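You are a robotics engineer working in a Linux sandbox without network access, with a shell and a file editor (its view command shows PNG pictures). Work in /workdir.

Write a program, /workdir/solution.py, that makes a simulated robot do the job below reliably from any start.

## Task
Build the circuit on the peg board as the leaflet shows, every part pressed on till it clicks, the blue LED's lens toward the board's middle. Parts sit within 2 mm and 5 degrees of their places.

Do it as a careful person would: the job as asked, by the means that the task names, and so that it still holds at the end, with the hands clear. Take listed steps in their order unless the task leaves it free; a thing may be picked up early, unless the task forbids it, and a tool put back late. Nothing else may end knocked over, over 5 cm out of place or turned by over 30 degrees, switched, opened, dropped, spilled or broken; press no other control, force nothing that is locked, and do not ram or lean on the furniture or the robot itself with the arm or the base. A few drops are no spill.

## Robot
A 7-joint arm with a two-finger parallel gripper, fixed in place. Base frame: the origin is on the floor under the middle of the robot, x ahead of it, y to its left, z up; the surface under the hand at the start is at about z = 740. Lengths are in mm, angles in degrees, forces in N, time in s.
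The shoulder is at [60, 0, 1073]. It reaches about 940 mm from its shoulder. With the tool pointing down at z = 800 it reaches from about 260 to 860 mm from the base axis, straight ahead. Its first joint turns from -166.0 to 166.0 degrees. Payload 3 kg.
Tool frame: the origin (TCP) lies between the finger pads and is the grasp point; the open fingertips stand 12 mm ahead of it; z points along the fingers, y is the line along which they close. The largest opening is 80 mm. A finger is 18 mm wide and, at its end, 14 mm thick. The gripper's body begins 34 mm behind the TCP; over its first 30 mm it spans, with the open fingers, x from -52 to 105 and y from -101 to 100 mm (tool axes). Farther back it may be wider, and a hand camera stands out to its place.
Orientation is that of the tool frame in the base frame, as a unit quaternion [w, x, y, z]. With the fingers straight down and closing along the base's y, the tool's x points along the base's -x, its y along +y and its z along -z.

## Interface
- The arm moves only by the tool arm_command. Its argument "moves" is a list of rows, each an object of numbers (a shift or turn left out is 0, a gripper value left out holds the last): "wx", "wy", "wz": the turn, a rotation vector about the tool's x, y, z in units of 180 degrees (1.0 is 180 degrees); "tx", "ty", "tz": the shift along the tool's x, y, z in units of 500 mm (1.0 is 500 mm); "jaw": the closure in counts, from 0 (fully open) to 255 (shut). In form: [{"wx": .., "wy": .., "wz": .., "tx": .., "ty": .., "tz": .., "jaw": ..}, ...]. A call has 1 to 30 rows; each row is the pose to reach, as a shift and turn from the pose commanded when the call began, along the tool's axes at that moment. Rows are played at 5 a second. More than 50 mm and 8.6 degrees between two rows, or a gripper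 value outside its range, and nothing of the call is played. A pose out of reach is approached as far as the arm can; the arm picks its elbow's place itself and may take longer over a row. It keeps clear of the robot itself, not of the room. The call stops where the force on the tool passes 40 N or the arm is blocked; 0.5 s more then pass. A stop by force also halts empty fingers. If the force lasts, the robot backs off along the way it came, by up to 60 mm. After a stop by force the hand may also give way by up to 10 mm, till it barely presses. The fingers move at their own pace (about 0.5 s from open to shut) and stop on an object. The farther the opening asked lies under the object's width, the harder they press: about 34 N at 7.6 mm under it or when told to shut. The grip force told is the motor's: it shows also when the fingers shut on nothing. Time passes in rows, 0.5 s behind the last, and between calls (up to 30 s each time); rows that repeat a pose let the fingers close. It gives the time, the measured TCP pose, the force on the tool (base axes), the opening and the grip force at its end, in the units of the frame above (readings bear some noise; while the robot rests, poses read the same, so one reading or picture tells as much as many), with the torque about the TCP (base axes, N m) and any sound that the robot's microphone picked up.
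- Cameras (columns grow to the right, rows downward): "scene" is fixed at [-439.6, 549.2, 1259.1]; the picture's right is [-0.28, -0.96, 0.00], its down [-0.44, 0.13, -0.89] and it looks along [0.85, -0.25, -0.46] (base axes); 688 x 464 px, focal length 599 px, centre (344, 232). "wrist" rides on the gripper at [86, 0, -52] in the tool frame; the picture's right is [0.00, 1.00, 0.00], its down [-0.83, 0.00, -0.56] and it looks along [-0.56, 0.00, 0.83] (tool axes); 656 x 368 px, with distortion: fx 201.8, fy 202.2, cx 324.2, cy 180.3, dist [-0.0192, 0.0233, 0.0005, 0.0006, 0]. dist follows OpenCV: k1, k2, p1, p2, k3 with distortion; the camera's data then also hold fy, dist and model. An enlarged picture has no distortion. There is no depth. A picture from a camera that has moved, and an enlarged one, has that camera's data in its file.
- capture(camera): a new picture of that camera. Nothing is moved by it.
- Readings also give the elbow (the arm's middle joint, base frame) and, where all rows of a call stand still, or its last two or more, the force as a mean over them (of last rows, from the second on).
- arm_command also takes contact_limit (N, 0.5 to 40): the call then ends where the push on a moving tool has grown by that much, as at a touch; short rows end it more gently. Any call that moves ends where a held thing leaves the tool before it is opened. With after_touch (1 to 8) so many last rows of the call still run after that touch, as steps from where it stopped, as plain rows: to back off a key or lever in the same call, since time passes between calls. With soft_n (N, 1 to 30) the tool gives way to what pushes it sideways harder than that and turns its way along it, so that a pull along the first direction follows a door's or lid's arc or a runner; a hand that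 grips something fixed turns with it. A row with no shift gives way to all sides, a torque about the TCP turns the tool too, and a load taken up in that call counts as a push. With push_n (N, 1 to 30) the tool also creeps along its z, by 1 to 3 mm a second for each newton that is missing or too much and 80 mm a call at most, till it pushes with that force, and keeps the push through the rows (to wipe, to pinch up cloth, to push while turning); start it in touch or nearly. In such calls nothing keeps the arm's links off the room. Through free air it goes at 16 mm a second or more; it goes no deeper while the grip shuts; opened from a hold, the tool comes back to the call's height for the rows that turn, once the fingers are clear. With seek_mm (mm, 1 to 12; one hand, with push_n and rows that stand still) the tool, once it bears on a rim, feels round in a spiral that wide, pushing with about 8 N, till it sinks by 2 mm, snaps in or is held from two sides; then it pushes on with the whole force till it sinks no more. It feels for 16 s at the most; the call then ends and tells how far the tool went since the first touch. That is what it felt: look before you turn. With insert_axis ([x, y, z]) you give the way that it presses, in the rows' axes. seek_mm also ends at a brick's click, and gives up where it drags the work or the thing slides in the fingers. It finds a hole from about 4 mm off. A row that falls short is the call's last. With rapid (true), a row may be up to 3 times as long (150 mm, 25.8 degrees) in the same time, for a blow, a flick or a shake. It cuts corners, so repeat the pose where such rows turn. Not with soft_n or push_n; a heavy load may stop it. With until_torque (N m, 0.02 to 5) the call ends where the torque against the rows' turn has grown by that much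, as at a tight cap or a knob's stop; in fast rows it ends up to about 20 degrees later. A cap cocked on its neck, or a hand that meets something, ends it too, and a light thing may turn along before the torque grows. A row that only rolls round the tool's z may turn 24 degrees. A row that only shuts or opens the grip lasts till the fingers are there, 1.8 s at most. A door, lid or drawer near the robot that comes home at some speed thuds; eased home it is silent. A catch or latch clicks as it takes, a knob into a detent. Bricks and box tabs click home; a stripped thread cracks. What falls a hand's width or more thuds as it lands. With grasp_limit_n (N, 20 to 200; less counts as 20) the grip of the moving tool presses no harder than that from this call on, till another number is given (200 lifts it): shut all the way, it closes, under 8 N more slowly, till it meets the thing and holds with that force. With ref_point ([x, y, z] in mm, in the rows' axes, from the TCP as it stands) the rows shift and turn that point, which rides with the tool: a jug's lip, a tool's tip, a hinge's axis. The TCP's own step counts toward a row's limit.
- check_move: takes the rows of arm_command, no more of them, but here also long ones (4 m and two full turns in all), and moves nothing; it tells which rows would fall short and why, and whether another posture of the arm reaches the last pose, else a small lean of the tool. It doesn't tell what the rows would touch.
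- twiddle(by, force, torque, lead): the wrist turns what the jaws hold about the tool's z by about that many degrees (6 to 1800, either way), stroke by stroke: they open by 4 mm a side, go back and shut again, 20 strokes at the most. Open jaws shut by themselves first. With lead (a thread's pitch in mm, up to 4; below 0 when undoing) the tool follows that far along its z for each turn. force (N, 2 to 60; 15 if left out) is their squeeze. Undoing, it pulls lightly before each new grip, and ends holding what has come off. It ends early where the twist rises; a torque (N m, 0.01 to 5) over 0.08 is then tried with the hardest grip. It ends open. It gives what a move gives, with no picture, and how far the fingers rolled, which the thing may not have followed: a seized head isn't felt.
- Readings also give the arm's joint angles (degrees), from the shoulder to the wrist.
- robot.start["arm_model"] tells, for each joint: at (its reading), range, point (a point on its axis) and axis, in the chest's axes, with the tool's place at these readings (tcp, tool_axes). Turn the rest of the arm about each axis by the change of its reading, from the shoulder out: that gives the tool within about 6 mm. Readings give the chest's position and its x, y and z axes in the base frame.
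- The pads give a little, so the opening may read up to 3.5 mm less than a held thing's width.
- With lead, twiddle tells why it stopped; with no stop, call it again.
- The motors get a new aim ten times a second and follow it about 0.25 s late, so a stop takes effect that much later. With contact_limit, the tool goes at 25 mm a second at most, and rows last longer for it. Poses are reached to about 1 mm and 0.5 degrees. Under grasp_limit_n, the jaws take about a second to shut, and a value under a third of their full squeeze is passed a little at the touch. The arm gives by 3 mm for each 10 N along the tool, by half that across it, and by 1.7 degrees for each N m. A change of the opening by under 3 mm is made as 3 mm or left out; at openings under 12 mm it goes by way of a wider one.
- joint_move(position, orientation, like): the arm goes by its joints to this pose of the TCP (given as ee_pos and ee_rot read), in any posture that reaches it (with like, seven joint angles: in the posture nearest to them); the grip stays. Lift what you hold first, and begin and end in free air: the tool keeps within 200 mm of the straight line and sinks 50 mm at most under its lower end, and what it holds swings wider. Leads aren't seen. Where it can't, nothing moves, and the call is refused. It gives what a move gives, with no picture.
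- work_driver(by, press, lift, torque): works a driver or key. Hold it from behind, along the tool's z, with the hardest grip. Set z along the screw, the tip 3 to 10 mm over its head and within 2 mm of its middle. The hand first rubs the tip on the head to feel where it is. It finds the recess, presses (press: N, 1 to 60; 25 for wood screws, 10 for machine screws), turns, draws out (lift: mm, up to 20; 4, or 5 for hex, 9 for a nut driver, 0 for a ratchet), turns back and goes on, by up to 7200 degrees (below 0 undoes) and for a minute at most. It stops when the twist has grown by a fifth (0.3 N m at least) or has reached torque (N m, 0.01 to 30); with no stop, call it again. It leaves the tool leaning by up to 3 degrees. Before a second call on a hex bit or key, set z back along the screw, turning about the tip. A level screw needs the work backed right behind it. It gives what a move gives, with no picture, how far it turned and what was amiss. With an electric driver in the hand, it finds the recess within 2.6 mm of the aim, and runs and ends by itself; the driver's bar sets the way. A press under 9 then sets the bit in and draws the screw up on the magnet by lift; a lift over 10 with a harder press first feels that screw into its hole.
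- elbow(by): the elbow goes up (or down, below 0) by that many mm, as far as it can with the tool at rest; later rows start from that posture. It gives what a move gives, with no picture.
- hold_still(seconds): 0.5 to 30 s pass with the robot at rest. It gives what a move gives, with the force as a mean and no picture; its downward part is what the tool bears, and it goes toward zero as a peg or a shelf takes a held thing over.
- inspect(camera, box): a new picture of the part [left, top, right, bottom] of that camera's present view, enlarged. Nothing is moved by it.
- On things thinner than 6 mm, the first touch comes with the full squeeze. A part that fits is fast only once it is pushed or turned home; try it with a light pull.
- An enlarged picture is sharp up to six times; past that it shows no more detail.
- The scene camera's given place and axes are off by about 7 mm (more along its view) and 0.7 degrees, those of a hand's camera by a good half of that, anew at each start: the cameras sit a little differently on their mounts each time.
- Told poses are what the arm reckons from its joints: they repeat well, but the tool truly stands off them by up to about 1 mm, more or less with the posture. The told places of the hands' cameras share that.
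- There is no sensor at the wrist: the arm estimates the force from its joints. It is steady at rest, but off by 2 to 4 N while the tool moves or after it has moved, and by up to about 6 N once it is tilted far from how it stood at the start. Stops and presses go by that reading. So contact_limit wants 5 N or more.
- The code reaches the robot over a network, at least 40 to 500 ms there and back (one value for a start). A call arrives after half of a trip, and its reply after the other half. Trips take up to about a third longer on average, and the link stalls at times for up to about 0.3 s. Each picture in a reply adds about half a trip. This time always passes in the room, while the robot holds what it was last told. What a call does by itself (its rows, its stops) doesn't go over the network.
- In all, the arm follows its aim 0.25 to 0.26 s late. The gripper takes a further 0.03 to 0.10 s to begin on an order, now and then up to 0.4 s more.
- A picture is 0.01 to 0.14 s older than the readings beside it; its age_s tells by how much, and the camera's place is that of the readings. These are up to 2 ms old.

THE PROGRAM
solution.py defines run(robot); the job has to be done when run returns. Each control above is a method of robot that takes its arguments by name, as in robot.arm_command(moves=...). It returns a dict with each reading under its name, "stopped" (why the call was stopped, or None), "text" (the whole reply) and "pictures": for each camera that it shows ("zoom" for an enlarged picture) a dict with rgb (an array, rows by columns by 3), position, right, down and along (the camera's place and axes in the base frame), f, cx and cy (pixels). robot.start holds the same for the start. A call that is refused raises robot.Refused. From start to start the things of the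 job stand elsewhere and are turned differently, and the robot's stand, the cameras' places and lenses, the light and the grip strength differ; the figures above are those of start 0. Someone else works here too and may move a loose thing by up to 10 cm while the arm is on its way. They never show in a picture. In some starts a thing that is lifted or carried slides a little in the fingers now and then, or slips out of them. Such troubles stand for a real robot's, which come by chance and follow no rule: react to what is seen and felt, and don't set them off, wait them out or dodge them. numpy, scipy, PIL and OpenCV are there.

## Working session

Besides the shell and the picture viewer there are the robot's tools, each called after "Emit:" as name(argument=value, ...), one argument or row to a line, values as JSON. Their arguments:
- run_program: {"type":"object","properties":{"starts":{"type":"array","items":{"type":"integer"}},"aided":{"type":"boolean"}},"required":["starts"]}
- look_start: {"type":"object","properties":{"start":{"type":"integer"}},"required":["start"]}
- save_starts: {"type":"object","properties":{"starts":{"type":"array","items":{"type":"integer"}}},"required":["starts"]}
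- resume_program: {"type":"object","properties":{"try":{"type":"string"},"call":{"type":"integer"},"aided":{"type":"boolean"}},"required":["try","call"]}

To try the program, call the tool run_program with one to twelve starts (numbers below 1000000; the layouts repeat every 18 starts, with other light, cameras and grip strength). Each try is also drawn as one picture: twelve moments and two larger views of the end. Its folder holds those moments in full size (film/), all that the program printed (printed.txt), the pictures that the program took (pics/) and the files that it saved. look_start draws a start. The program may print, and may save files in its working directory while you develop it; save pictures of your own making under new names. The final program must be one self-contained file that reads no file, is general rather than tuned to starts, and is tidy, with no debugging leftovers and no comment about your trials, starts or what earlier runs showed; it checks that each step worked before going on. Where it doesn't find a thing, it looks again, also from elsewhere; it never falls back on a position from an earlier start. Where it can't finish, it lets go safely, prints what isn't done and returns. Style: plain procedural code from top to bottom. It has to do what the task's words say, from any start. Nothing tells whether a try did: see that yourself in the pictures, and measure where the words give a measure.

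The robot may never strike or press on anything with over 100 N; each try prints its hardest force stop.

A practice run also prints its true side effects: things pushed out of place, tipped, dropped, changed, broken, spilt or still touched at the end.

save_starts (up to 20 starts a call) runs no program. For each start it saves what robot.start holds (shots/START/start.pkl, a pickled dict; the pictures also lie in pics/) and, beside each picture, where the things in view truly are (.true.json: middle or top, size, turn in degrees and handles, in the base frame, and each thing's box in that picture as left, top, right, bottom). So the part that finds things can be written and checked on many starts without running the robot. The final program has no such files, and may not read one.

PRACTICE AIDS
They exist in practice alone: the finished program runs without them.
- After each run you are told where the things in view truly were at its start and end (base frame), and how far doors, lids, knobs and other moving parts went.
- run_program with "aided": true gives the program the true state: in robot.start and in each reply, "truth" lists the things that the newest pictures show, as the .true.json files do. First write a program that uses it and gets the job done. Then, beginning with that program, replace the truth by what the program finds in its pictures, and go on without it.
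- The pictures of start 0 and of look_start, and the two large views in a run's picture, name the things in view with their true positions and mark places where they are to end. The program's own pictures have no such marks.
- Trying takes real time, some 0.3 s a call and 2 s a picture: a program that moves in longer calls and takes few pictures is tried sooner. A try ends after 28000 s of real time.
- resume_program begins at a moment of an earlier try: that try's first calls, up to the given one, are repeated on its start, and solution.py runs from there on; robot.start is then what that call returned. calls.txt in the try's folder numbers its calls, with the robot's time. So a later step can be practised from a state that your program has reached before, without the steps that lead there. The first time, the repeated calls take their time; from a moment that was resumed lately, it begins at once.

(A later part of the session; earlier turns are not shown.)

```bash
cd /workdir; for s in 24 21 30; do echo == $s; grep -E "OVERTURN|STATE|transfer|landing|stock|travel|route|STOP|refused|no plan|hunt|failed" runs/029_start$s/log.txt | cut -c1-150 | head -48; done
```

```text
== 24
200 stock 20 of 20 clutter 0 grounds 3 lacking {}
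211 == transfer six-stud link [174. 633. 750.] tilt 179 [0. 1. 0.] [-13.    0.   -2.1] 22.0 cost 30.1 lean 34
228 landing [-55.22 696.13 813.41] tilt 66 lean 80
228 route 0 50 0 0
253 OVERTURN True
253 STATE [([205.0, 663.0, 755.0], 1), ([13.0, 726.0, 746.0], 158)]
254 == transfer six-stud link [ 13. 726. 746.] tilt 158 [0. 1. 0.] [-24.    0.   -2.1] 22.0 cost 34.4 lean 50
276 landing [-62.84 681.24 812.17] tilt 64 lean 66
276 route 0 50 0 0
298 STATE [([205.0, 663.0, 755.0], 1), ([-9.0, 677.0, 749.0], 0)]
303 == transfer six-stud link [205. 663. 750.] tilt 179 [0. 1. 0.] [-24.    0.   -2.1] 22.0 cost 31.1 lean 34
316 landing [252.65 353.12 812.07] tilt 63 lean 83
317 route 0 50 0 0
338 OVERTURN True
338 STATE [([-9.0, 677.0, 749.0], 0), ([290.0, 318.0, 744.0], 159)]
340 == transfer six-stud link [290. 318. 744.] tilt 159 [0. 1. 0.] [-24.    0.   -2.1] 22.0 cost 39.1 lean 27
357 landing [313.46 297.59 813.61] tilt 66 lean 86
357 route 0 50 0 0
373 STATE [([-9.0, 677.0, 749.0], 0), ([306.0, 365.0, 755.0], 9)]
374 == transfer six-stud link [ -9. 677. 744.] tilt 180 [0. 1. 0.] [-6.   0.  -2.1] 22.0 cost 29.9 lean 34
385 landing [-78.61 697.28 813.67] tilt 66 lean 80
385 route 0 50 0 0
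415 OVERTURN True
415 STATE [([306.0, 365.0, 755.0], 9), ([-14.0, 704.0, 745.0], 159)]
416 == transfer six-stud link [-14. 704. 745.] tilt 159 [0. 1. 0.] [-13.    0.   -2.1] 22.0 cost 34.8 lean 50
437 landing [-78.48 697.92 813.41] tilt 66 lean 64
437 route 0 50 0 0
469 STATE [([306.0, 365.0, 755.0], 9), ([-34.0, 743.0, 749.0], 0)]
475 == transfer six-stud link [306. 365. 751.] tilt 171 [0. 1. 0.] [-13.    0.   -2.1] 17.5 cost 30.9 lean 34
501 landing [314.95 299.38 813.52] tilt 66 lean 85
501 route 0 50 0 0
529 OVERTURN True
529 STATE [([-34.0, 743.0, 749.0], 0), ([287.0, 343.0, 744.0], 159)]
531 == transfer six-stud link [287. 343. 744.] tilt 159 [0. 1. 0.] [-24.    0.   -2.1] 22.0 cost 38.8 lean 27
556 landing [312.04 296.71 815.48] tilt 66 lean 87
556 route 0 50 0 0
563 STOP stopped in row 21: the held thing left the tool; the commanded pose is [299.95 313.22 847.57] [ 1.94 -1.76  0.06] [-1.   2.7  1.9] 21 
563 travel stopped in row 21: the held thing left the tool; the command [299.95 313.22 847.57] for [298.51 312.19 845.63] from [302.04 326.1  822.94] 
627 stock 20 of 20 clutter 0 grounds 3 lacking {}
627 STATE [([-34.0, 743.0, 749.0], 0), ([287.0, 302.0, 748.0], 85)]
628 == transfer six-stud link [287. 302. 748.] tilt 85 [0. 0. 1.] [-70.    0.   -2.3] 19.2 cost 32.3 lean 5
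651 landing [300.53 319.14 749.03] tilt 79 lean 11
663 route 0 0 1 0
675 STATE [([-34.0, 743.0, 749.0], 0), ([302.0, 320.0, 747.0], 97)]
676 == transfer six-stud link [302. 320. 747.] tilt 97 [0. 0. 1.] [70.   0.  -2.3] 19.2 cost 32.4 lean 7
698 landing [286.04 331.61 748.59] tilt 82 lean 8
700 STOP stopped in row 5: the held thing left the tool; the commanded pose is  [235.87 369.07 823.  ] [-7.01  8.38  1.13] [-2.7  1.3  0.9] 8 
700 travel stopped in row 5: the held thing left the tool; the commande [235.87 369.07 823.  ] for [225.43 365.66 770.96] from [268.87 380.27 822.94] 
== 21
203 stock 20 of 20 clutter 0 grounds 3 lacking {}
218 == transfer six-stud link [527. 337. 750.] tilt 173 [0. 1. 0.] [-24.    0.   -2.1] 22.0 cost 33.6 lean 34
239 landing [537.42 526.09 811.21] tilt 64 lean 83
239 route 0 50 1 0
265 OVERTURN True
265 STATE [([576.0, 368.0, 754.0], 0), ([490.0, 513.0, 743.0], 157)]
267 == transfer six-stud link [490. 513. 743.] tilt 157 [0. 1. 0.] [ 0.   0.  -2.1] 22.0 cost 53.3 lean 0
280 landing [525.25 509.52 816.55] tilt 99 lean 81
306 hunt 51 six-stud link [536.98 502.48 744.06] share 0.22 [(-128, 23), (-79, 143), (-97, 143), (-60, 158)] [1]
338 stock 20 of 20 clutter 0 grounds 3 lacking {}
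338 STATE [([576.0, 368.0, 754.0], 0), ([589.0, 480.0, 742.0], 162)]
340 == transfer six-stud link [589. 480. 742.] tilt 162 [0. 1. 0.] [ 0.   0.  -2.1] 22.0 cost 52.7 lean 0
353 landing [475.72 566.69 809.42] tilt 116 lean 63
356 STOP stopped in row 11: the held thing left the tool; the commanded pose is [555.08 506.59 823.71] [ 29.15 -23.45 -28.3 ] [ 0.4 -0.5 -1.4] 21 
356 travel stopped in row 11: the held thing left the tool; the command [555.08 506.59 823.71] for [485.09 562.6  828.87] from [589.16 480.18 822.05] 
384 stock 20 of 20 clutter 0 grounds 3 lacking {}
384 STATE [([576.0, 368.0, 754.0], 0), ([552.0, 513.0, 742.0], 165)]
386 == transfer six-stud link [552. 513. 742.] tilt 165 [0. 1. 0.] [ 0.   0.  -2.1] 22.0 cost 52.2 lean 0
397 landing [591.42 527.79 816.59] tilt 99 lean 81
434 hunt 83 six-stud link [605.57 534.19 743.44] share 0.2 [(-105, 14), (-100, 143), (-95, 143), (-66, 161)] [2]
492 stock 20 of 20 clutter 0 grounds 3 lacking {}
492 STATE [([576.0, 368.0, 754.0], 0), ([660.0, 548.0, 744.0], 161)]
494 == transfer six-stud link [660. 548. 744.] tilt 161 [0. 1. 0.] [-45.    0.   -2.1] 22.0 cost 39.9 lean 27
513 landing [568.67 521.96 811.42] tilt 64 lean 89
513 route 0 50 0 0
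547 == transfer six-stud link [577. 368. 749.] tilt 180 [0. 1. 0.] [24.   0.  -2.1] 22.0 cost 31.6 lean 50
586 landing [537.83 315.82 817.12] tilt 63 lean 67
586 route 0 50 0 0
627 hunt 104 six-stud link [563.94 333.91 750.48] share 0.14 [(-117, 52), (-91, 81), (-90, 82), (-101, 128)] [3]
627 OVERTURN True
669 stock 20 of 20 clutter 0 grounds 3 lacking {}
669 STATE [([531.0, 539.0, 748.0], 0), ([595.0, 340.0, 754.0], 87)]
670 == transfer six-stud link [595. 340. 754.] tilt 87 [0. 0. 1.] [-70.    0.   -2.3] 19.2 cost 32.2 lean 2
712 stock 20 of 20 clutter 0 grounds 3 lacking {}
712 STATE [([531.0, 539.0, 748.0], 0), ([595.0, 340.0, 754.0], 87)]
714 == transfer six-stud link [595. 340. 754.] tilt 87 [0. 0. 1.] [-70.    0.   -2.3] 19.2 cost 32.2 lean 2
765 stock 20 of 20 clutter 0 grounds 3 lacking {}
765 STATE [([531.0, 539.0, 748.0], 0), ([595.0, 340.0, 754.0], 87)]
766 == transfer six-stud link [595. 340. 754.] tilt 87 [0. 0. 1.] [-70.    0.   -2.3] 19.2 cost 33.3 lean 2
826 stock 20 of 20 clutter 0 grounds 3 lacking {}
826 STATE [([531.0, 539.0, 748.0], 0), ([595.0, 340.0, 754.0], 87)]
828 == transfer six-stud link [595. 340. 754.] tilt 87 [0. 0. 1.] [-70.    0.   -2.3] 19.2 cost 33.3 lean 2
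878 stock 20 of 20 clutter 0 grounds 3 lacking {}
879 == transfer six-stud link [531. 539. 744.] tilt 180 [0. 1. 0.] [-6.   0.  -2.1] 22.0 cost 30.5 lean 34
899 landing [569.42 519.89 813.09] tilt 66 lean 80
899 route 0 50 0 0
926 OVERTURN True
926 STATE [([595.0, 340.0, 754.0], 87), ([509.0, 533.0, 742.0], 156)]
== 30
195 stock 20 of 20 clutter 0 grounds 3 lacking {}
208 == transfer six-stud link [164. 706. 750.] tilt 179 [0. 1. 0.] [-24.    0.   -2.1] 22.0 cost 32.3 lean 34
231 landing [588.96  28.97 811.11] tilt 63 lean 83
231 route 0 50 0 0
255 OVERTURN True
255 STATE [([269.0, 648.0, 752.0], 18), ([629.0, 75.0, 744.0], 160)]
257 == transfer six-stud link [629.  75. 744.] tilt 160 [0. 1. 0.] [13.   0.  -2.1] 22.0 cost 36.5 lean 50
272 landing [686.67 139.16 812.88] tilt 66 lean 64
272 route 0 50 0 0
288 STATE [([269.0, 648.0, 752.0], 18), ([684.0, 78.0, 744.0], 160)]
289 == transfer six-stud link [684.  78. 744.] tilt 160 [0. 1. 0.] [13.   0.  -2.1] 22.0 cost 36.8 lean 50
311 landing [699.37 168.91 812.77] tilt 66 lean 63
311 route 0 50 0 0
331 STATE [([269.0, 648.0, 752.0], 18), ([692.0, 114.0, 749.0], 45)]
336 STATE [([269.0, 648.0, 752.0], 18), ([692.0, 114.0, 749.0], 45)]
346 == transfer six-stud link [268. 649. 747.] tilt 162 [0. 1. 0.] [-24.    0.   -2.1] 22.0 cost 35.0 lean 28
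371 landing [127.07 709.05 819.73] tilt 66 lean 85
371 route 0 50 0 0
397 OVERTURN True
397 STATE [([692.0, 114.0, 749.0], 45), ([192.0, 707.0, 754.0], 2)]
403 STATE [([692.0, 114.0, 749.0], 45), ([192.0, 707.0, 754.0], 2)]
408 STATE [([692.0, 114.0, 749.0], 45), ([192.0, 707.0, 754.0], 2)]
414 STATE [([692.0, 114.0, 749.0], 45), ([192.0, 707.0, 754.0], 2)]
429 == transfer six-stud link [192. 707. 750.] tilt 178 [0. 1. 0.] [-24.    0.   -2.1] 22.0 cost 31.3 lean 34
469 landing [144.7  469.51 811.19] tilt 63 lean 83
469 route 0 50 0 0
505 hunt 54 six-stud link [166.83 527.54 750.97] share 0.38 [(-70, 19), (-46, 143), (-12, 142), (15, 169)] [1]
505 OVERTURN True
588 hunt 74 six-stud link [193.74 576.06 756.8 ] share 0.2 [(-151, 51), (-123, 124), (-121, 111), (-67, 173)] [2]
608 hunt 76 six-stud link [166.52 527.62 749.95] share 0.36 [(-41, 15), (-41, 142), (-39, 142), (2, 171)] [3]
609 stock 19 of 20 clutter 2 grounds 3 lacking {'six-stud link': 1}
609 STATE [([692.0, 114.0, 749.0], 45)]
704 hunt 96 six-stud link [194.01 576.25 756.76] share 0.22 [(-143, 52), (-104, 141), (-110, 139), (-61, 169)] [4]
724 hunt 98 six-stud link [138.66 479.3  745.95] share 0.31 [(-47, 13), (-22, 142), (-30, 143), (-20, 170)] [5]
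725 stock 19 of 20 clutter 2 grounds 3 lacking {'six-stud link': 1}
725 STATE [([692.0, 114.0, 749.0], 45)]
808 hunt 116 six-stud link [194.02 576.03 757.38] share 0.22 [(-145, 50), (-99, 142), (-92, 143), (-60, 170)] [6]
827 hunt 118 six-stud link [138.87 479.03 746.12] share 0.31 [(-52, 11), (-36, 143), (-39, 142), (-20, 169)] [7]
827 stock 19 of 20 clutter 2 grounds 3 lacking {'six-stud link': 1}
827 STATE [([692.0, 114.0, 749.0], 45)]
915 hunt 138 six-stud link [193.69 575.85 757.48] share 0.21 [(-146, 52), (-101, 142), (-120, 110), (-62, 170)] [8]
932 hunt 140 six-stud link [166.73 527.49 751.62] share 0.37 [(-72, 12), (-38, 143), (-42, 143), (7, 166)] [9]
933 stock 19 of 20 clutter 2 grounds 3 lacking {'six-stud link': 1}
933 STATE [([692.0, 114.0, 749.0], 45)]
1004 hunt 158 three-stud link [148.95 530.78 753.8 ] share 0.51 [(41, 18), (22, 39), (13, 142), (38, 163)] [10]
1004 stock 20 of 20 clutter 0 grounds 3 lacking {}
```

```bash
cd /workdir && cat mk.sh && wc -l src/* && ls
```

```text
#!/bin/bash
# ./mk.sh: lib.py + solution.py with logging; ./mk.sh final: the clean program
cd /workdir
cat src/[a-y]*.py dev.py > lib.py
if [ "$1" = final ]; then cat src/[a-y]*.py | grep -v '#dbg$' > solution.py; elif [ "$1" = dev ]; then cp lib.py solution.py; elif [ -n "$1" ]; then cat lib.py $1 > solution.py; fi
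true
   66 src/a_geom.py
  106 src/b_shapes.py
  162 src/c_arm.py
  171 src/d_pics.py
  133 src/e_board.py
  148 src/f_table.py
   74 src/g_travel.py
   90 src/h_parts.py
  212 src/i_find.py
  103 src/i_hunt.py
  173 src/j_plan.py
  223 src/k_act.py
  168 src/y_job.py
 1829 total
an1.py
an2.py
an3.py
an4.py
an5.py
an6.py
an7.py
base.py
bd.py
cal0.pkl
data.py
dev.py
dr.py
exp1.py
exp12.py
exp13.py
exp14.py
exp15.py
exp16.py
exp17.py
exp18.py
exp2.py
exp3.py
exp4.py
exp5.py
hunt0.py
hunt1.py
leaf0.pkl
leaf1.pkl
lib.py
libold.py
log.txt
mk.sh
mod0.py
o0.txt
o1.txt
odd.py
pics
r1.txt
r2.txt
reg.py
rs.py
runs
rv.py
scans.txt
sheet.py
shots
solution.py
src
src_v015
src_v024
src_v027
start0
t1.py
t10.py
t11.py
t12.py
t13.py
t14.py
t15.py
t16.py
t17.py
t18.py
t19.py
t2.py
t20.py
t21.py
t22.py
t23.py
t24.py
t25.py
t26.py
t27.py
t28.py
t29.py
t3.py
t30.py
t31.py
t32.py
t33.py
t34.py
t35.py
t36.py
t37.py
t38.py
t39.py
t4.py
t40.py
t41.py
t42.py
t43.py
t44.py
t45.py
t46.py
t47.py
t48.py
t49.py
t5.py
t6.py
t7.py
t8.py
t9.py
triples.pkl
view
vis.py
wide.py
```

```bash
cd /workdir && cat src/a_geom.py src/b_shapes.py src/c_arm.py src/d_pics.py
```

```text
"""Builds the press-stud circuit of the leaflet on the peg board.

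The hand camera is calibrated on the board. Then the parts are fetched level by level: each is
measured where it lies, laid flat first if it cannot be taken as it is, measured again in the
fingers over its place, seated, pressed till it snaps, and checked. Lengths are in mm, angles in
degrees, poses are 4 x 4 matrices in the robot's base frame.
"""
from itertools import product
from types import SimpleNamespace

import cv2
import numpy as np
from numpy.linalg import inv, norm
from scipy.optimize import least_squares
from scipy.spatial import ConvexHull
from scipy.spatial.transform import Rotation

# ---------------------------------------------------------------- poses


def pose(position=(0, 0, 0), rotation=None):
    T = np.eye(4)
    T[:3, 3] = position
    if rotation is not None:
        T[:3, :3] = rotation
    return T


def step(v):
    """Pose from a shift and a rotation vector."""
    return pose(v[:3], cv2.Rodrigues(np.radians(np.array(v[3:6], float)))[0])


def unstep(T):
    return np.r_[T[:3, 3], Rotation.from_matrix(T[:3, :3]).as_rotvec(degrees=True)]


def turn(axis, angle):
    return step(np.r_[0, 0, 0, angle * np.eye(3)["xyz".index(axis)]])


def lift(height):
    return pose((0, 0, height))


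def apply(T, points):
    return np.asarray(points, float) @ T[:3, :3].T + T[:3, 3]


def unit(v):
    return v / (norm(v, axis=-1, keepdims=True) + 1e-9)


def heading(v):
    return float(np.degrees(np.arctan2(v[1], v[0])))


def angle_between(a, b):
    return float(np.degrees(np.arctan2(norm(np.cross(a, b)), np.dot(a, b))))


def tilt_of(T):
    return angle_between(T[:3, 2], (0, 0, 1))


DOWN = turn("y", 180)


# ---------------------------------------------------------------- shapes
# A solid is convex. An edge sample lies between two faces and shows where just one of them faces
# the camera; its tint weighs the picture's channels so that the inner side reads higher.

EDGE = np.dtype([("at", float, 3), ("along", float, 3), ("out", float, 3), ("faces", float, (2, 3)),
                 ("tint", float, 4), ("width", float)])
RED, GREEN, BLUE, THING = np.eye(4)
LIGHT = (RED + GREEN + BLUE) / 3


def rectangle(hx, hy, x=0.0, y=0.0):
    return np.array([(hx, -hy), (hx, hy), (-hx, hy), (-hx, -hy)]) + np.array((x, y), float)


def octagon(hx, hy, cut, x=0.0, y=0.0):
    half = np.array([(hx, cut - hy), (hx, hy - cut), (hx - cut, hy), (cut - hx, hy)])
    return np.vstack([half, -half]) + np.array((x, y), float)


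def circle(r, x=0.0, y=0.0, sides=16):
    angles = np.arange(sides) * 2 * np.pi / sides
    return np.stack([x + r * np.cos(angles), y + r * np.sin(angles)], 1)


def prism(outline, *heights):
    return np.vstack([np.c_[outline, np.full(len(outline), z)] for z in heights])


def spaced(a, b, gap):
    count = max(1, round(norm(b - a) / gap))
    return a + np.outer((np.arange(count) + 0.5) / count, b - a)


def marks(outline, z, tint, width=0.0, gap=2.0, up=1):
    """Samples along a printed outline (anticlockwise) or stroke that faces up or down; width makes it a drawn line."""
    corners = prism(np.asarray(outline, float), z)
    pairs = zip(corners, np.roll(corners, -1, 0)) if len(corners) > 2 else [corners]
    return np.array([(at, unit(b - a), np.cross(unit(b - a), (0, 0, 1)), ((0, 0, up), (0, 0, -up)), tint, width)
                     for a, b in pairs for at in spaced(a, b, gap)], EDGE)


def solid(*corners):
    """The convex hull of the corners, with samples along its edges."""
    hull = ConvexHull(np.vstack(corners))
    gap, rows = max(3.0, np.ptp(hull.points, axis=0).max() / 50), []
    for i, j in ((i, j) for i, row in enumerate(hull.neighbors) for j in row if i < j):
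        faces = hull.equations[[i, j], :3]
        if faces[0] @ faces[1] < 0.999:
            a, b = hull.points[np.intersect1d(hull.simplices[i], hull.simplices[j])]
            rows += [(at, unit(b - a), unit(faces.sum(0)), faces, THING, 0) for at in spaced(a, b, gap)]
    edges, corners = np.array(rows, EDGE), hull.points[hull.vertices]
    return SimpleNamespace(corners=corners, points=np.vstack([corners, edges["at"]]), edges=edges,
                           planes=np.unique(hull.equations.round(4), axis=0))


def placed(T, solids):
    back = inv(T)
    return [SimpleNamespace(corners=apply(T, s.corners), points=apply(T, s.points), planes=s.planes @ back)
            for s in solids]


def crossings(solids, points, eye):
    """Whether the solids lie before, and behind, each point as seen from the eye."""
    planes = np.vstack([s.planes for s in solids])
    firsts = np.cumsum([0] + [len(s.planes) for s in solids[:-1]])
    height = points @ planes[:, :3].T + planes[:, 3] + 0.1
    rate = (eye - points) @ planes[:, :3].T + 1e-9
    enter = np.maximum.reduceat(np.where(rate < 0, -height / rate, -np.inf), firsts, 1)
    leave = np.minimum.reduceat(np.where(rate > 0, -height / rate, np.inf), firsts, 1)
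    return ((enter < leave) & (leave > 0) & (enter < 1)).any(1), ((enter < leave) & (enter < 0)).any(1)


def outside(s, points):
    """How far the points lie outside a solid; below zero inside it."""
    return (np.atleast_2d(points) @ s.planes[:, :3].T + s.planes[:, 3]).max(1)


def clearance(these, those, enough=10.0):
    """The least distance between two sets of solids, as far as it is under enough."""
    low, high = np.array([s.corners.min(0) for s in those]), np.array([s.corners.max(0) for s in those])
    for s in these:
        for k in np.flatnonzero(((low < s.corners.max(0) + enough) & (high > s.corners.min(0) - enough)).all(1)):
            enough = min(enough, outside(those[k], s.points).min(), outside(s, those[k].points).min())
            if enough < 0:
                return enough
    return enough


# ---------------------------------------------------------------- the hand

MOUNT = pose((86.2, 0, -52.4)) @ turn("y", -34.2) @ turn("z", 90)
FINGER = [solid(prism(rectangle(8.2, 7, 0, 7), 12), prism(rectangle(9, 7.5, 0, 7.5), -7)),
          solid(prism(rectangle(9, 3.8, 0, 11.2), -6), prism(rectangle(10.5, 6.3, 0, 20.3), -23)),
          solid(prism(rectangle(10.5, 7.8, 0, 18.8), -22, -35))]
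BODY = [solid(prism(rectangle(22, 101), -34, -107)),
        solid(prism(rectangle(53, 45), -45, -107)),
        solid(prism(rectangle(33, 32, 63), -48), prism(rectangle(39, 32, 69), -67, -107)),
        solid(prism(circle(46), -107), prism(circle(62), -170, -270))]
STRAIGHTEST_ELBOW = 33.0


def fingers(T, opening):
    finger = pose((0, opening / 2, 0))
    return placed(T @ finger, FINGER) + placed(T @ turn("z", 180) @ finger, FINGER)


# ---------------------------------------------------------------- the arm

SPARE = np.array([(4, 4, 4, 27, 50, 7, 4), (-4, -4, -4, -6, -50, -4, -4)])  # left unused at the ends of the joints' ranges


def told_pose(reading):
    w, x, y, z = reading["ee_rot"]
    return pose(reading["ee_pos"], Rotation.from_quat([x, y, z, w]).as_matrix())


def tool_pose(job):
    """Where the tool is, in the frame that the hand camera measures in."""
    return pose(-job.shift) @ told_pose(job.reading)


def azimuth(job, point):
    return heading(np.asarray(point)[:2] - job.shoulder[:2])


def radius(job, point):
    return float(norm(np.asarray(point)[:2] - job.shoulder[:2]))


def lean_and_twist(job, T):
    """A tool orientation as a lean from straight down, and a twist within the wrist's range."""
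    axis = np.cross((0, 0, -1), T[:3, 2])
    lean = axis / max(norm(axis), 1e-9) * angle_between((0, 0, -1), T[:3, 2])
    upright = inv(step(np.r_[0, 0, 0, lean])) @ T @ DOWN
    facing = azimuth(job, T[:3, 3])
    return lean, facing + (heading(upright[:3, 0]) - facing + 135) % 360 - 135


def line(job, A, B, stride=45.0):
    """Poses from A (left out) to B, spaced as the arm's rows may be."""
    (lean_a, twist_a), (lean_b, twist_b) = lean_and_twist(job, A), lean_and_twist(job, B)
    turned = norm(lean_b - lean_a) + abs(twist_b - twist_a)
    count = max(1, int(np.ceil(max(norm(B[:3, 3] - A[:3, 3]) / stride, turned / min(8.0, stride)))))
    poses = []
    for f in np.arange(1, count + 1) / count:
        place = (1 - f) * A[:3, 3] + f * B[:3, 3]
        lean, twist = (1 - f) * lean_a + f * lean_b, (1 - f) * twist_a + f * twist_b
        poses.append(step(np.r_[place, lean]) @ turn("z", twist) @ DOWN)
    return poses


def aim_of(job):
    return pose(-job.shift) @ job.aim


def play(job, poses, opening=None, pressing=False, **options):
    """Runs the tool through poses. False if the arm was stopped or fell short."""
    for first in range(0, len(poses), 21):
        chunk = [pose(job.shift) @ T for T in poses[first:first + 21]]
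        rows = []
        for T in chunk:
            v = unstep(inv(job.aim) @ T) / (500, 500, 500, 180, 180, 180)
            rows.append(dict(zip(("tx", "ty", "tz", "wx", "wy", "wz"), map(float, v))))
            if opening is not None:
                rows[-1]["jaw"] = int(np.clip(round(255 * (1 - opening / 80)), 0, 255))
        job.reading = job.robot.arm_command(moves=rows, **options)
        job.heard += str(job.reading.get("heard", ""))
        job.aim = chunk[-1]
        miss = unstep(inv(job.aim) @ told_pose(job.reading))
        job.miss = miss  #dbg
        if job.reading["stopped"] and "asked" not in job.reading["stopped"]: note("STOP", job.reading["stopped"][:70], tool_pose(job)[:3, 3], miss[:3], job.reading["ft_force"], len(chunk), job.heard)  #dbg
        short = not pressing and (norm(miss[:3]) > 3.5 or norm(miss[3:]) > 2)
        if job.reading["stopped"] or short:
            job.aim = told_pose(job.reading)
            return False
    return True


def move(job, T, opening=None, stride=45.0, **options):
    return play(job, line(job, aim_of(job), T, stride) + [T], opening, **options)


def settle(job, T):
    """Moves to T and trims away the error that the joints' friction leaves."""
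    goal = T
    for _ in range(4):
        if not move(job, goal, stride=10):
            return False
        miss = unstep(inv(tool_pose(job)) @ T)
        if norm(miss[:2]) < 0.35 and abs(miss[2]) < 0.6 and norm(miss[3:]) < 0.35:
            break
        goal = goal @ step(0.8 * miss)
    return True


def set_jaws(job, opening, **options):
    play(job, [aim_of(job)] * 3, opening, pressing=True, **options)


def arm_pose(job, joints):
    """The tool's pose at these joint angles, and each joint's axis and a point on it."""
    model = job.arm_model
    T, axes, points = pose(job.chest), [], []
    for angle, at, point, axis in zip(joints, model["at"], model["point"], model["axis"]):
        axes.append(T[:3, :3] @ axis)
        points.append(apply(T, point))
        R = cv2.Rodrigues(np.radians(angle - at) * np.array(axis))[0]
        T = T @ pose(point - R @ point, R)
    return T @ pose(model["tcp"], np.transpose(model["tool_axes"])), np.array(axes), np.array(points)


def posture(job, T):
    """The height of the wrist's underside in an elbow-up posture that reaches T with room to spare, or None."""
    low, high = np.transpose(job.arm_model["range"]) + SPARE
    facing = azimuth(job, T[:3, 3])
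    joints = np.clip([facing, 35, 0, 95, 0, 50, facing - lean_and_twist(job, T)[1]], low, high)
    before = np.inf
    for _ in range(40):
        now, axes, points = arm_pose(job, joints)
        spin = cv2.Rodrigues(T[:3, :3] @ now[:3, :3].T)[0].ravel()
        error = np.r_[T[:3, 3] - now[:3, 3], 300 * spin]
        if norm(error) < 1:
            return points[5, 2] + min(0, 90 * axes[5, 2]) - 52
        if abs(before - norm(error)) < 0.01 * norm(error):
            break
        before = norm(error)
        J = np.hstack([np.cross(axes, now[:3, 3] - points), 300 * axes]).T
        push = J.T @ error
        weight = np.where(((joints <= low) & (push < 0)) | ((joints >= high) & (push > 0)), 0.0, 1.0)
        weight[2] *= 0.05
        change = np.degrees(weight * (J.T @ np.linalg.solve((J * weight) @ J.T + 100 * np.eye(6), error)))
        joints = np.clip(joints + change * min(1, 20 / (np.abs(change).max() + 1e-9)), low, high)
        if abs(joints[2]) > 25:
            break
    return None


def by_joints(job, T):
    """Takes the arm by its joints to an easy, elbow-up posture at T. False if it cannot get there."""
    T, facing = pose(job.shift) @ T, azimuth(job, T[:3, 3])
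    x, y, z, w = map(float, Rotation.from_matrix(T[:3, :3]).as_quat())
    like = [facing, 0, 0, 110, 0, 60, float(facing - lean_and_twist(job, T)[1])]
    joints = job.reading["joint angles"]  #dbg
    try:
        job.reading = job.robot.joint_move(position=T[:3, 3].tolist(), orientation=[w, x, y, z], like=like)
    except job.robot.Refused as why:  #dbg
        note("by joints refused", why)  #dbg
        return False  #dbg
    except job.robot.Refused:
        return False
    note("by joints", np.round(joints), np.round(job.reading["joint angles"]), job.reading["stopped"], unstep(inv(T) @ told_pose(job.reading)))  #dbg
    job.aim = told_pose(job.reading) if job.reading["stopped"] else T
    return not job.reading["stopped"]


def unwind(job):
    """The upper arm winds round as the tool goes about, and the elbow sags. High over the table, this undoes it."""
    if abs(job.reading["joint angles"][2]) > 20:
        by_joints(job, aim_of(job))


def untangle(job):
    """Frees an arm that has run into the ends of its joints, by taking it high over the table."""
    move(job, lift(60) @ aim_of(job))
    facing = pose((*job.shoulder[:2], job.table + 250)) @ turn("z", azimuth(job, job.aim[:3, 3]))
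    return any(by_joints(job, facing @ pose((reach, 0, 0)) @ DOWN) for reach in (450, 380, 520))


# ---------------------------------------------------------------- pictures


def view_of(picture):
    """A picture with its camera; a fourth channel is kept for telling things from background."""
    axes = np.stack([picture["right"], picture["down"], picture["along"]], 1)
    told = pose(picture["position"], Rotation.from_matrix(axes).as_matrix())
    image = np.dstack([picture["rgb"], np.zeros(picture["rgb"].shape[:2])]).astype(np.float32)
    return SimpleNamespace(told=told, pose=told, f=picture["f"], image=image,
                           centre=np.array([picture["cx"], picture["cy"]]) - 0.5,
                           clear=np.ones(image.shape[:2], np.float32))


def pixels(view, points, T=np.eye(4)):
    """Where points, given in the frame T, appear in the view."""
    q = apply(inv(view.pose) @ T, points)
    return view.centre + view.f * q[..., :2] / np.maximum(q[..., 2:], 1.0)


def sample(image, at, border=cv2.BORDER_REPLICATE):
    at = np.clip(at, -9999, 9999).astype(np.float32)
    return cv2.remap(image, at[..., 0], at[..., 1], cv2.INTER_LINEAR, borderMode=border)


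def covered(view, solids, grow=0):
    """The pixels that these solids cover."""
    mask = np.zeros(view.clear.shape, np.uint8)
    for s in solids:
        ahead = s.points[apply(inv(view.pose), s.points)[:, 2] > 10]
        if len(ahead):
            cv2.fillConvexPoly(mask, cv2.convexHull(np.round(4 * pixels(view, ahead)).astype(np.int32)), 1, shift=2)
    return cv2.dilate(mask, np.ones((2 * grow + 1,) * 2, np.uint8)) > 0


def take_view(job, middle, zoom, past_load=True):
    """An enlarged hand-camera picture about a point that is given in parts of the whole picture's sides."""
    size = np.array(job.robot.start["pictures"]["wrist"]["rgb"].shape[1::-1])
    middle = np.clip(middle, 0.5 / zoom, 1 - 0.5 / zoom)
    box = [int(round(x)) for side in (-0.5, 0.5) for x in size * (middle + side / zoom)]
    view = view_of(job.robot.inspect(camera="wrist", box=box)["pictures"]["zoom"])
    view.pose = view.told @ job.correction
    view.tool = view.told @ inv(MOUNT)
    view.opening = job.reading["opening"]
    view.clear[covered(view, fingers(view.tool, view.opening), round(view.f / 130))] = 0
    view.clear[max(0, int(pixels(view, (24, 0, -32), view.tool)[1])):] = 0
    if job.load and past_load:
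        view.clear[covered(view, placed(view.tool @ job.load.held, job.load.kind.solids), round(view.f / 50))] = 0
    job.shift = np.array(job.reading["ee_pos"]) - view.tool[:3, 3]
    return view


def look(job, points, zoom=6.0, past_load=True):
    """An enlarged hand-camera picture that just holds the given points."""
    lens = job.robot.start["pictures"]["wrist"]
    q = apply(inv(tool_pose(job) @ MOUNT @ job.correction), points)
    at = (lens["cx"], lens["cy"]) + lens["f"] * q[:, :2] / np.maximum(q[:, 2:], 20.0)
    at = np.clip(at / lens["rgb"].shape[1::-1], 0, 1)
    return take_view(job, (at.min(0) + at.max(0)) / 2, 1 / max(np.ptp(at, axis=0).max(), 1 / zoom), past_load)


def camera_at(job, target, distance, twist, slant, aside=0.0):
    """The tool pose that sets the camera so far from the target, its sight so far off the vertical."""
    facing = turn("z", azimuth(job, target) + twist)
    eye = np.asarray(target) + apply(facing @ turn("y", -slant), (0, aside, distance))
    tool = facing @ turn("y", np.clip(18 - slant, -20, 20)) @ DOWN
    return pose(eye - apply(tool, MOUNT[:3, 3])) @ tool


def top_view(view, frame, half, scale):
    """The view laid out on the plane of a frame (columns along x, rows along y), and where it is valid."""
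    x, y = np.meshgrid(*(np.arange(int(2 * n * scale)) / scale - n for n in half))
    ground = np.stack([x, y, np.zeros_like(x)], -1)
    at = pixels(view, ground, frame)
    ahead = apply(inv(view.pose) @ frame, ground)[..., 2] > 30
    return sample(view.image, at), ahead & (sample(view.clear, at, cv2.BORDER_CONSTANT) > 0.99)


def stencil(polygon, angle, scale):
    """A polygon, turned by angle, drawn as an averaging kernel."""
    half = int(np.ceil(norm(polygon, axis=1).max() * scale)) + 1
    kernel = np.zeros((2 * half + 1,) * 2, np.uint8)
    corners = half + scale * polygon @ turn("z", angle)[:2, :2].T
    cv2.fillConvexPoly(kernel, np.round(16 * corners).astype(np.int32), 255, cv2.LINE_AA, 4)
    return kernel.astype(np.float32) / kernel.sum()


def peak(score, frame, half, scale, angle):
    """The best value of a map over a top view, and the pose that it stands for."""
    row, column = np.unravel_index(np.argmax(score), score.shape)
    return score[row, column], frame @ pose((column / scale - half[0], row / scale - half[1], 0)) @ turn("z", angle)


# ---------------------------------------------------------------- fitting a model to pictures


def sightings(view, model, T, reach):
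    """Seeks the model's visible edges within reach of where the pose T puts them.

    Gives the model points that were found, the normal (camera axes) of the plane of sight that
    each should lie in, their pixels per mm, and how many were sought.
    """
    seen_from = inv(T) @ view.pose
    edges, eye = model.edges, seen_from[:3, 3]
    facing = np.einsum("nij,nj->ni", edges["faces"], unit(eye - edges["at"]))
    edges = edges[(facing.prod(1) < 0) & ((edges["tint"][:, 3] > 0) | (facing[:, 0] > 0.15))]
    at = pixels(view, edges["at"], T)
    if len(edges):
        before, behind = crossings(model.solids, edges["at"], eye)
        clear = sample(view.clear, at[None], cv2.BORDER_CONSTANT)[0] > 0.99
        keep = clear & ~before & ~(behind & (edges["tint"][:, 3] > 0))
        edges, at = edges[keep], at[keep]
    if not len(edges):
        return np.zeros((0, 3)), np.zeros((0, 3)), np.zeros(0), 0
    along = unit(pixels(view, edges["at"] + 0.1 * edges["along"], T) - at)
    normal = along[:, ::-1] * (1, -1)
    spread = (normal * (pixels(view, edges["at"] + 0.1 * edges["out"], T) - at)).sum(1) * 10
    normal *= np.where(spread < 0, -1, 1)[:, None]
    scale = view.f / np.maximum(apply(inv(seen_from), edges["at"])[:, 2], 1)
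    span = np.maximum(reach * scale, 1.5)
    ramp = np.linspace(-1, 1, 2 * int(np.clip(1.5 * np.median(span), 4, 30)) + 1)
    drawn = edges["width"][:, None] > 0
    apart = np.maximum(np.where(drawn[:, 0], 1.6, 1.0), np.maximum(edges["width"] * np.abs(spread) * 0.9, span / 20))

    def profile(side):
        where = at[:, None] + (np.outer(span, ramp) + side * apart[:, None])[..., None] * normal[:, None]
        colours = sum(sample(view.image, where + k * along[:, None]) for k in (-0.8, 0.8)) / 2
        return np.einsum("nkc,nc->nk", colours, edges["tint"])

    inner, middle, outer = profile(-1), profile(0), profile(1)
    response = np.where(drawn, middle - (inner + outer) / 2, inner - outer)
    strength = (response - drawn * np.abs(inner - outer) / 4) / (np.abs(middle).mean(1, keepdims=True) + 20)
    crest = (response >= np.roll(response, 1, 1)) & (response >= np.roll(response, -1, 1)) & (np.abs(ramp) < 1)
    merit = crest * (strength > 0.06) * np.minimum(strength, 0.3 + 0.2 * strength) * (1 - 0.4 * ramp ** 2)
    rows, best = np.arange(len(edges)), np.clip(np.argmax(merit, 1), 1, len(ramp) - 2)
    left, top, right = (response[rows, best + k] for k in (-1, 0, 1))
    between = np.clip(0.5 * (left - right) / np.minimum(left - 2 * top + right, -1e-6), -0.5, 0.5)
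    hit = at + (span * (ramp[best] + between * (ramp[1] - ramp[0])))[:, None] * normal
    planes = np.c_[normal, -(normal * (hit - view.centre)).sum(1) / view.f]
    found = merit[rows, best] > 0
    return edges["at"][found], planes[found], scale[found], len(edges)


def agreement(views, model, T, reach):
    """How many of the model's edge samples the views show within reach, and how many they ought to show."""
    found = [sightings(view, model, T, reach) for view in views]
    return sum(len(f[0]) for f in found), sum(f[3] for f in found)


def fit(views, model, T, reaches, stiffness=(0.1,) * 6, frame=None):
    """Refines a pose, held to its start by a stiffness along and about its own axes or a frame's.

    Gives the pose and the share of the edges that agree with it.
    """
    axes = np.eye(6) if frame is None else np.kron(np.eye(2), (inv(frame) @ T)[:3, :3])
    start, spring, share = T, axes.T @ np.diag(np.square(stiffness)) @ axes, 0.0
    for reach in reaches:
        found = [sightings(view, model, T, reach) for view in views]
        points, scale = np.vstack([f[0] for f in found]), np.concatenate([f[2] for f in found])
        if len(points) < 8:
            return T, 0.0
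        planes = np.vstack([np.c_[f[1], np.zeros(len(f[1]))] @ inv(view.pose) for f, view in zip(found, views)])
        for softness in (0.6, 0.3, 0.2):
            local = planes @ T
            miss = scale * ((local[:, :3] * points).sum(1) + local[:, 3])
            J = scale[:, None] * np.c_[local[:, :3], np.radians(np.cross(points, local[:, :3]))]
            weighted = J.T / (1 + (miss / np.maximum(0.4, softness * reach * scale)) ** 2)
            T = T @ step(-np.linalg.solve(weighted @ J + spring, weighted @ miss + spring @ unstep(inv(start) @ T)))
        share = (np.abs(miss) < np.maximum(0.7, 0.4 * scale)).sum() / sum(f[3] for f in found)
    return T, share
```

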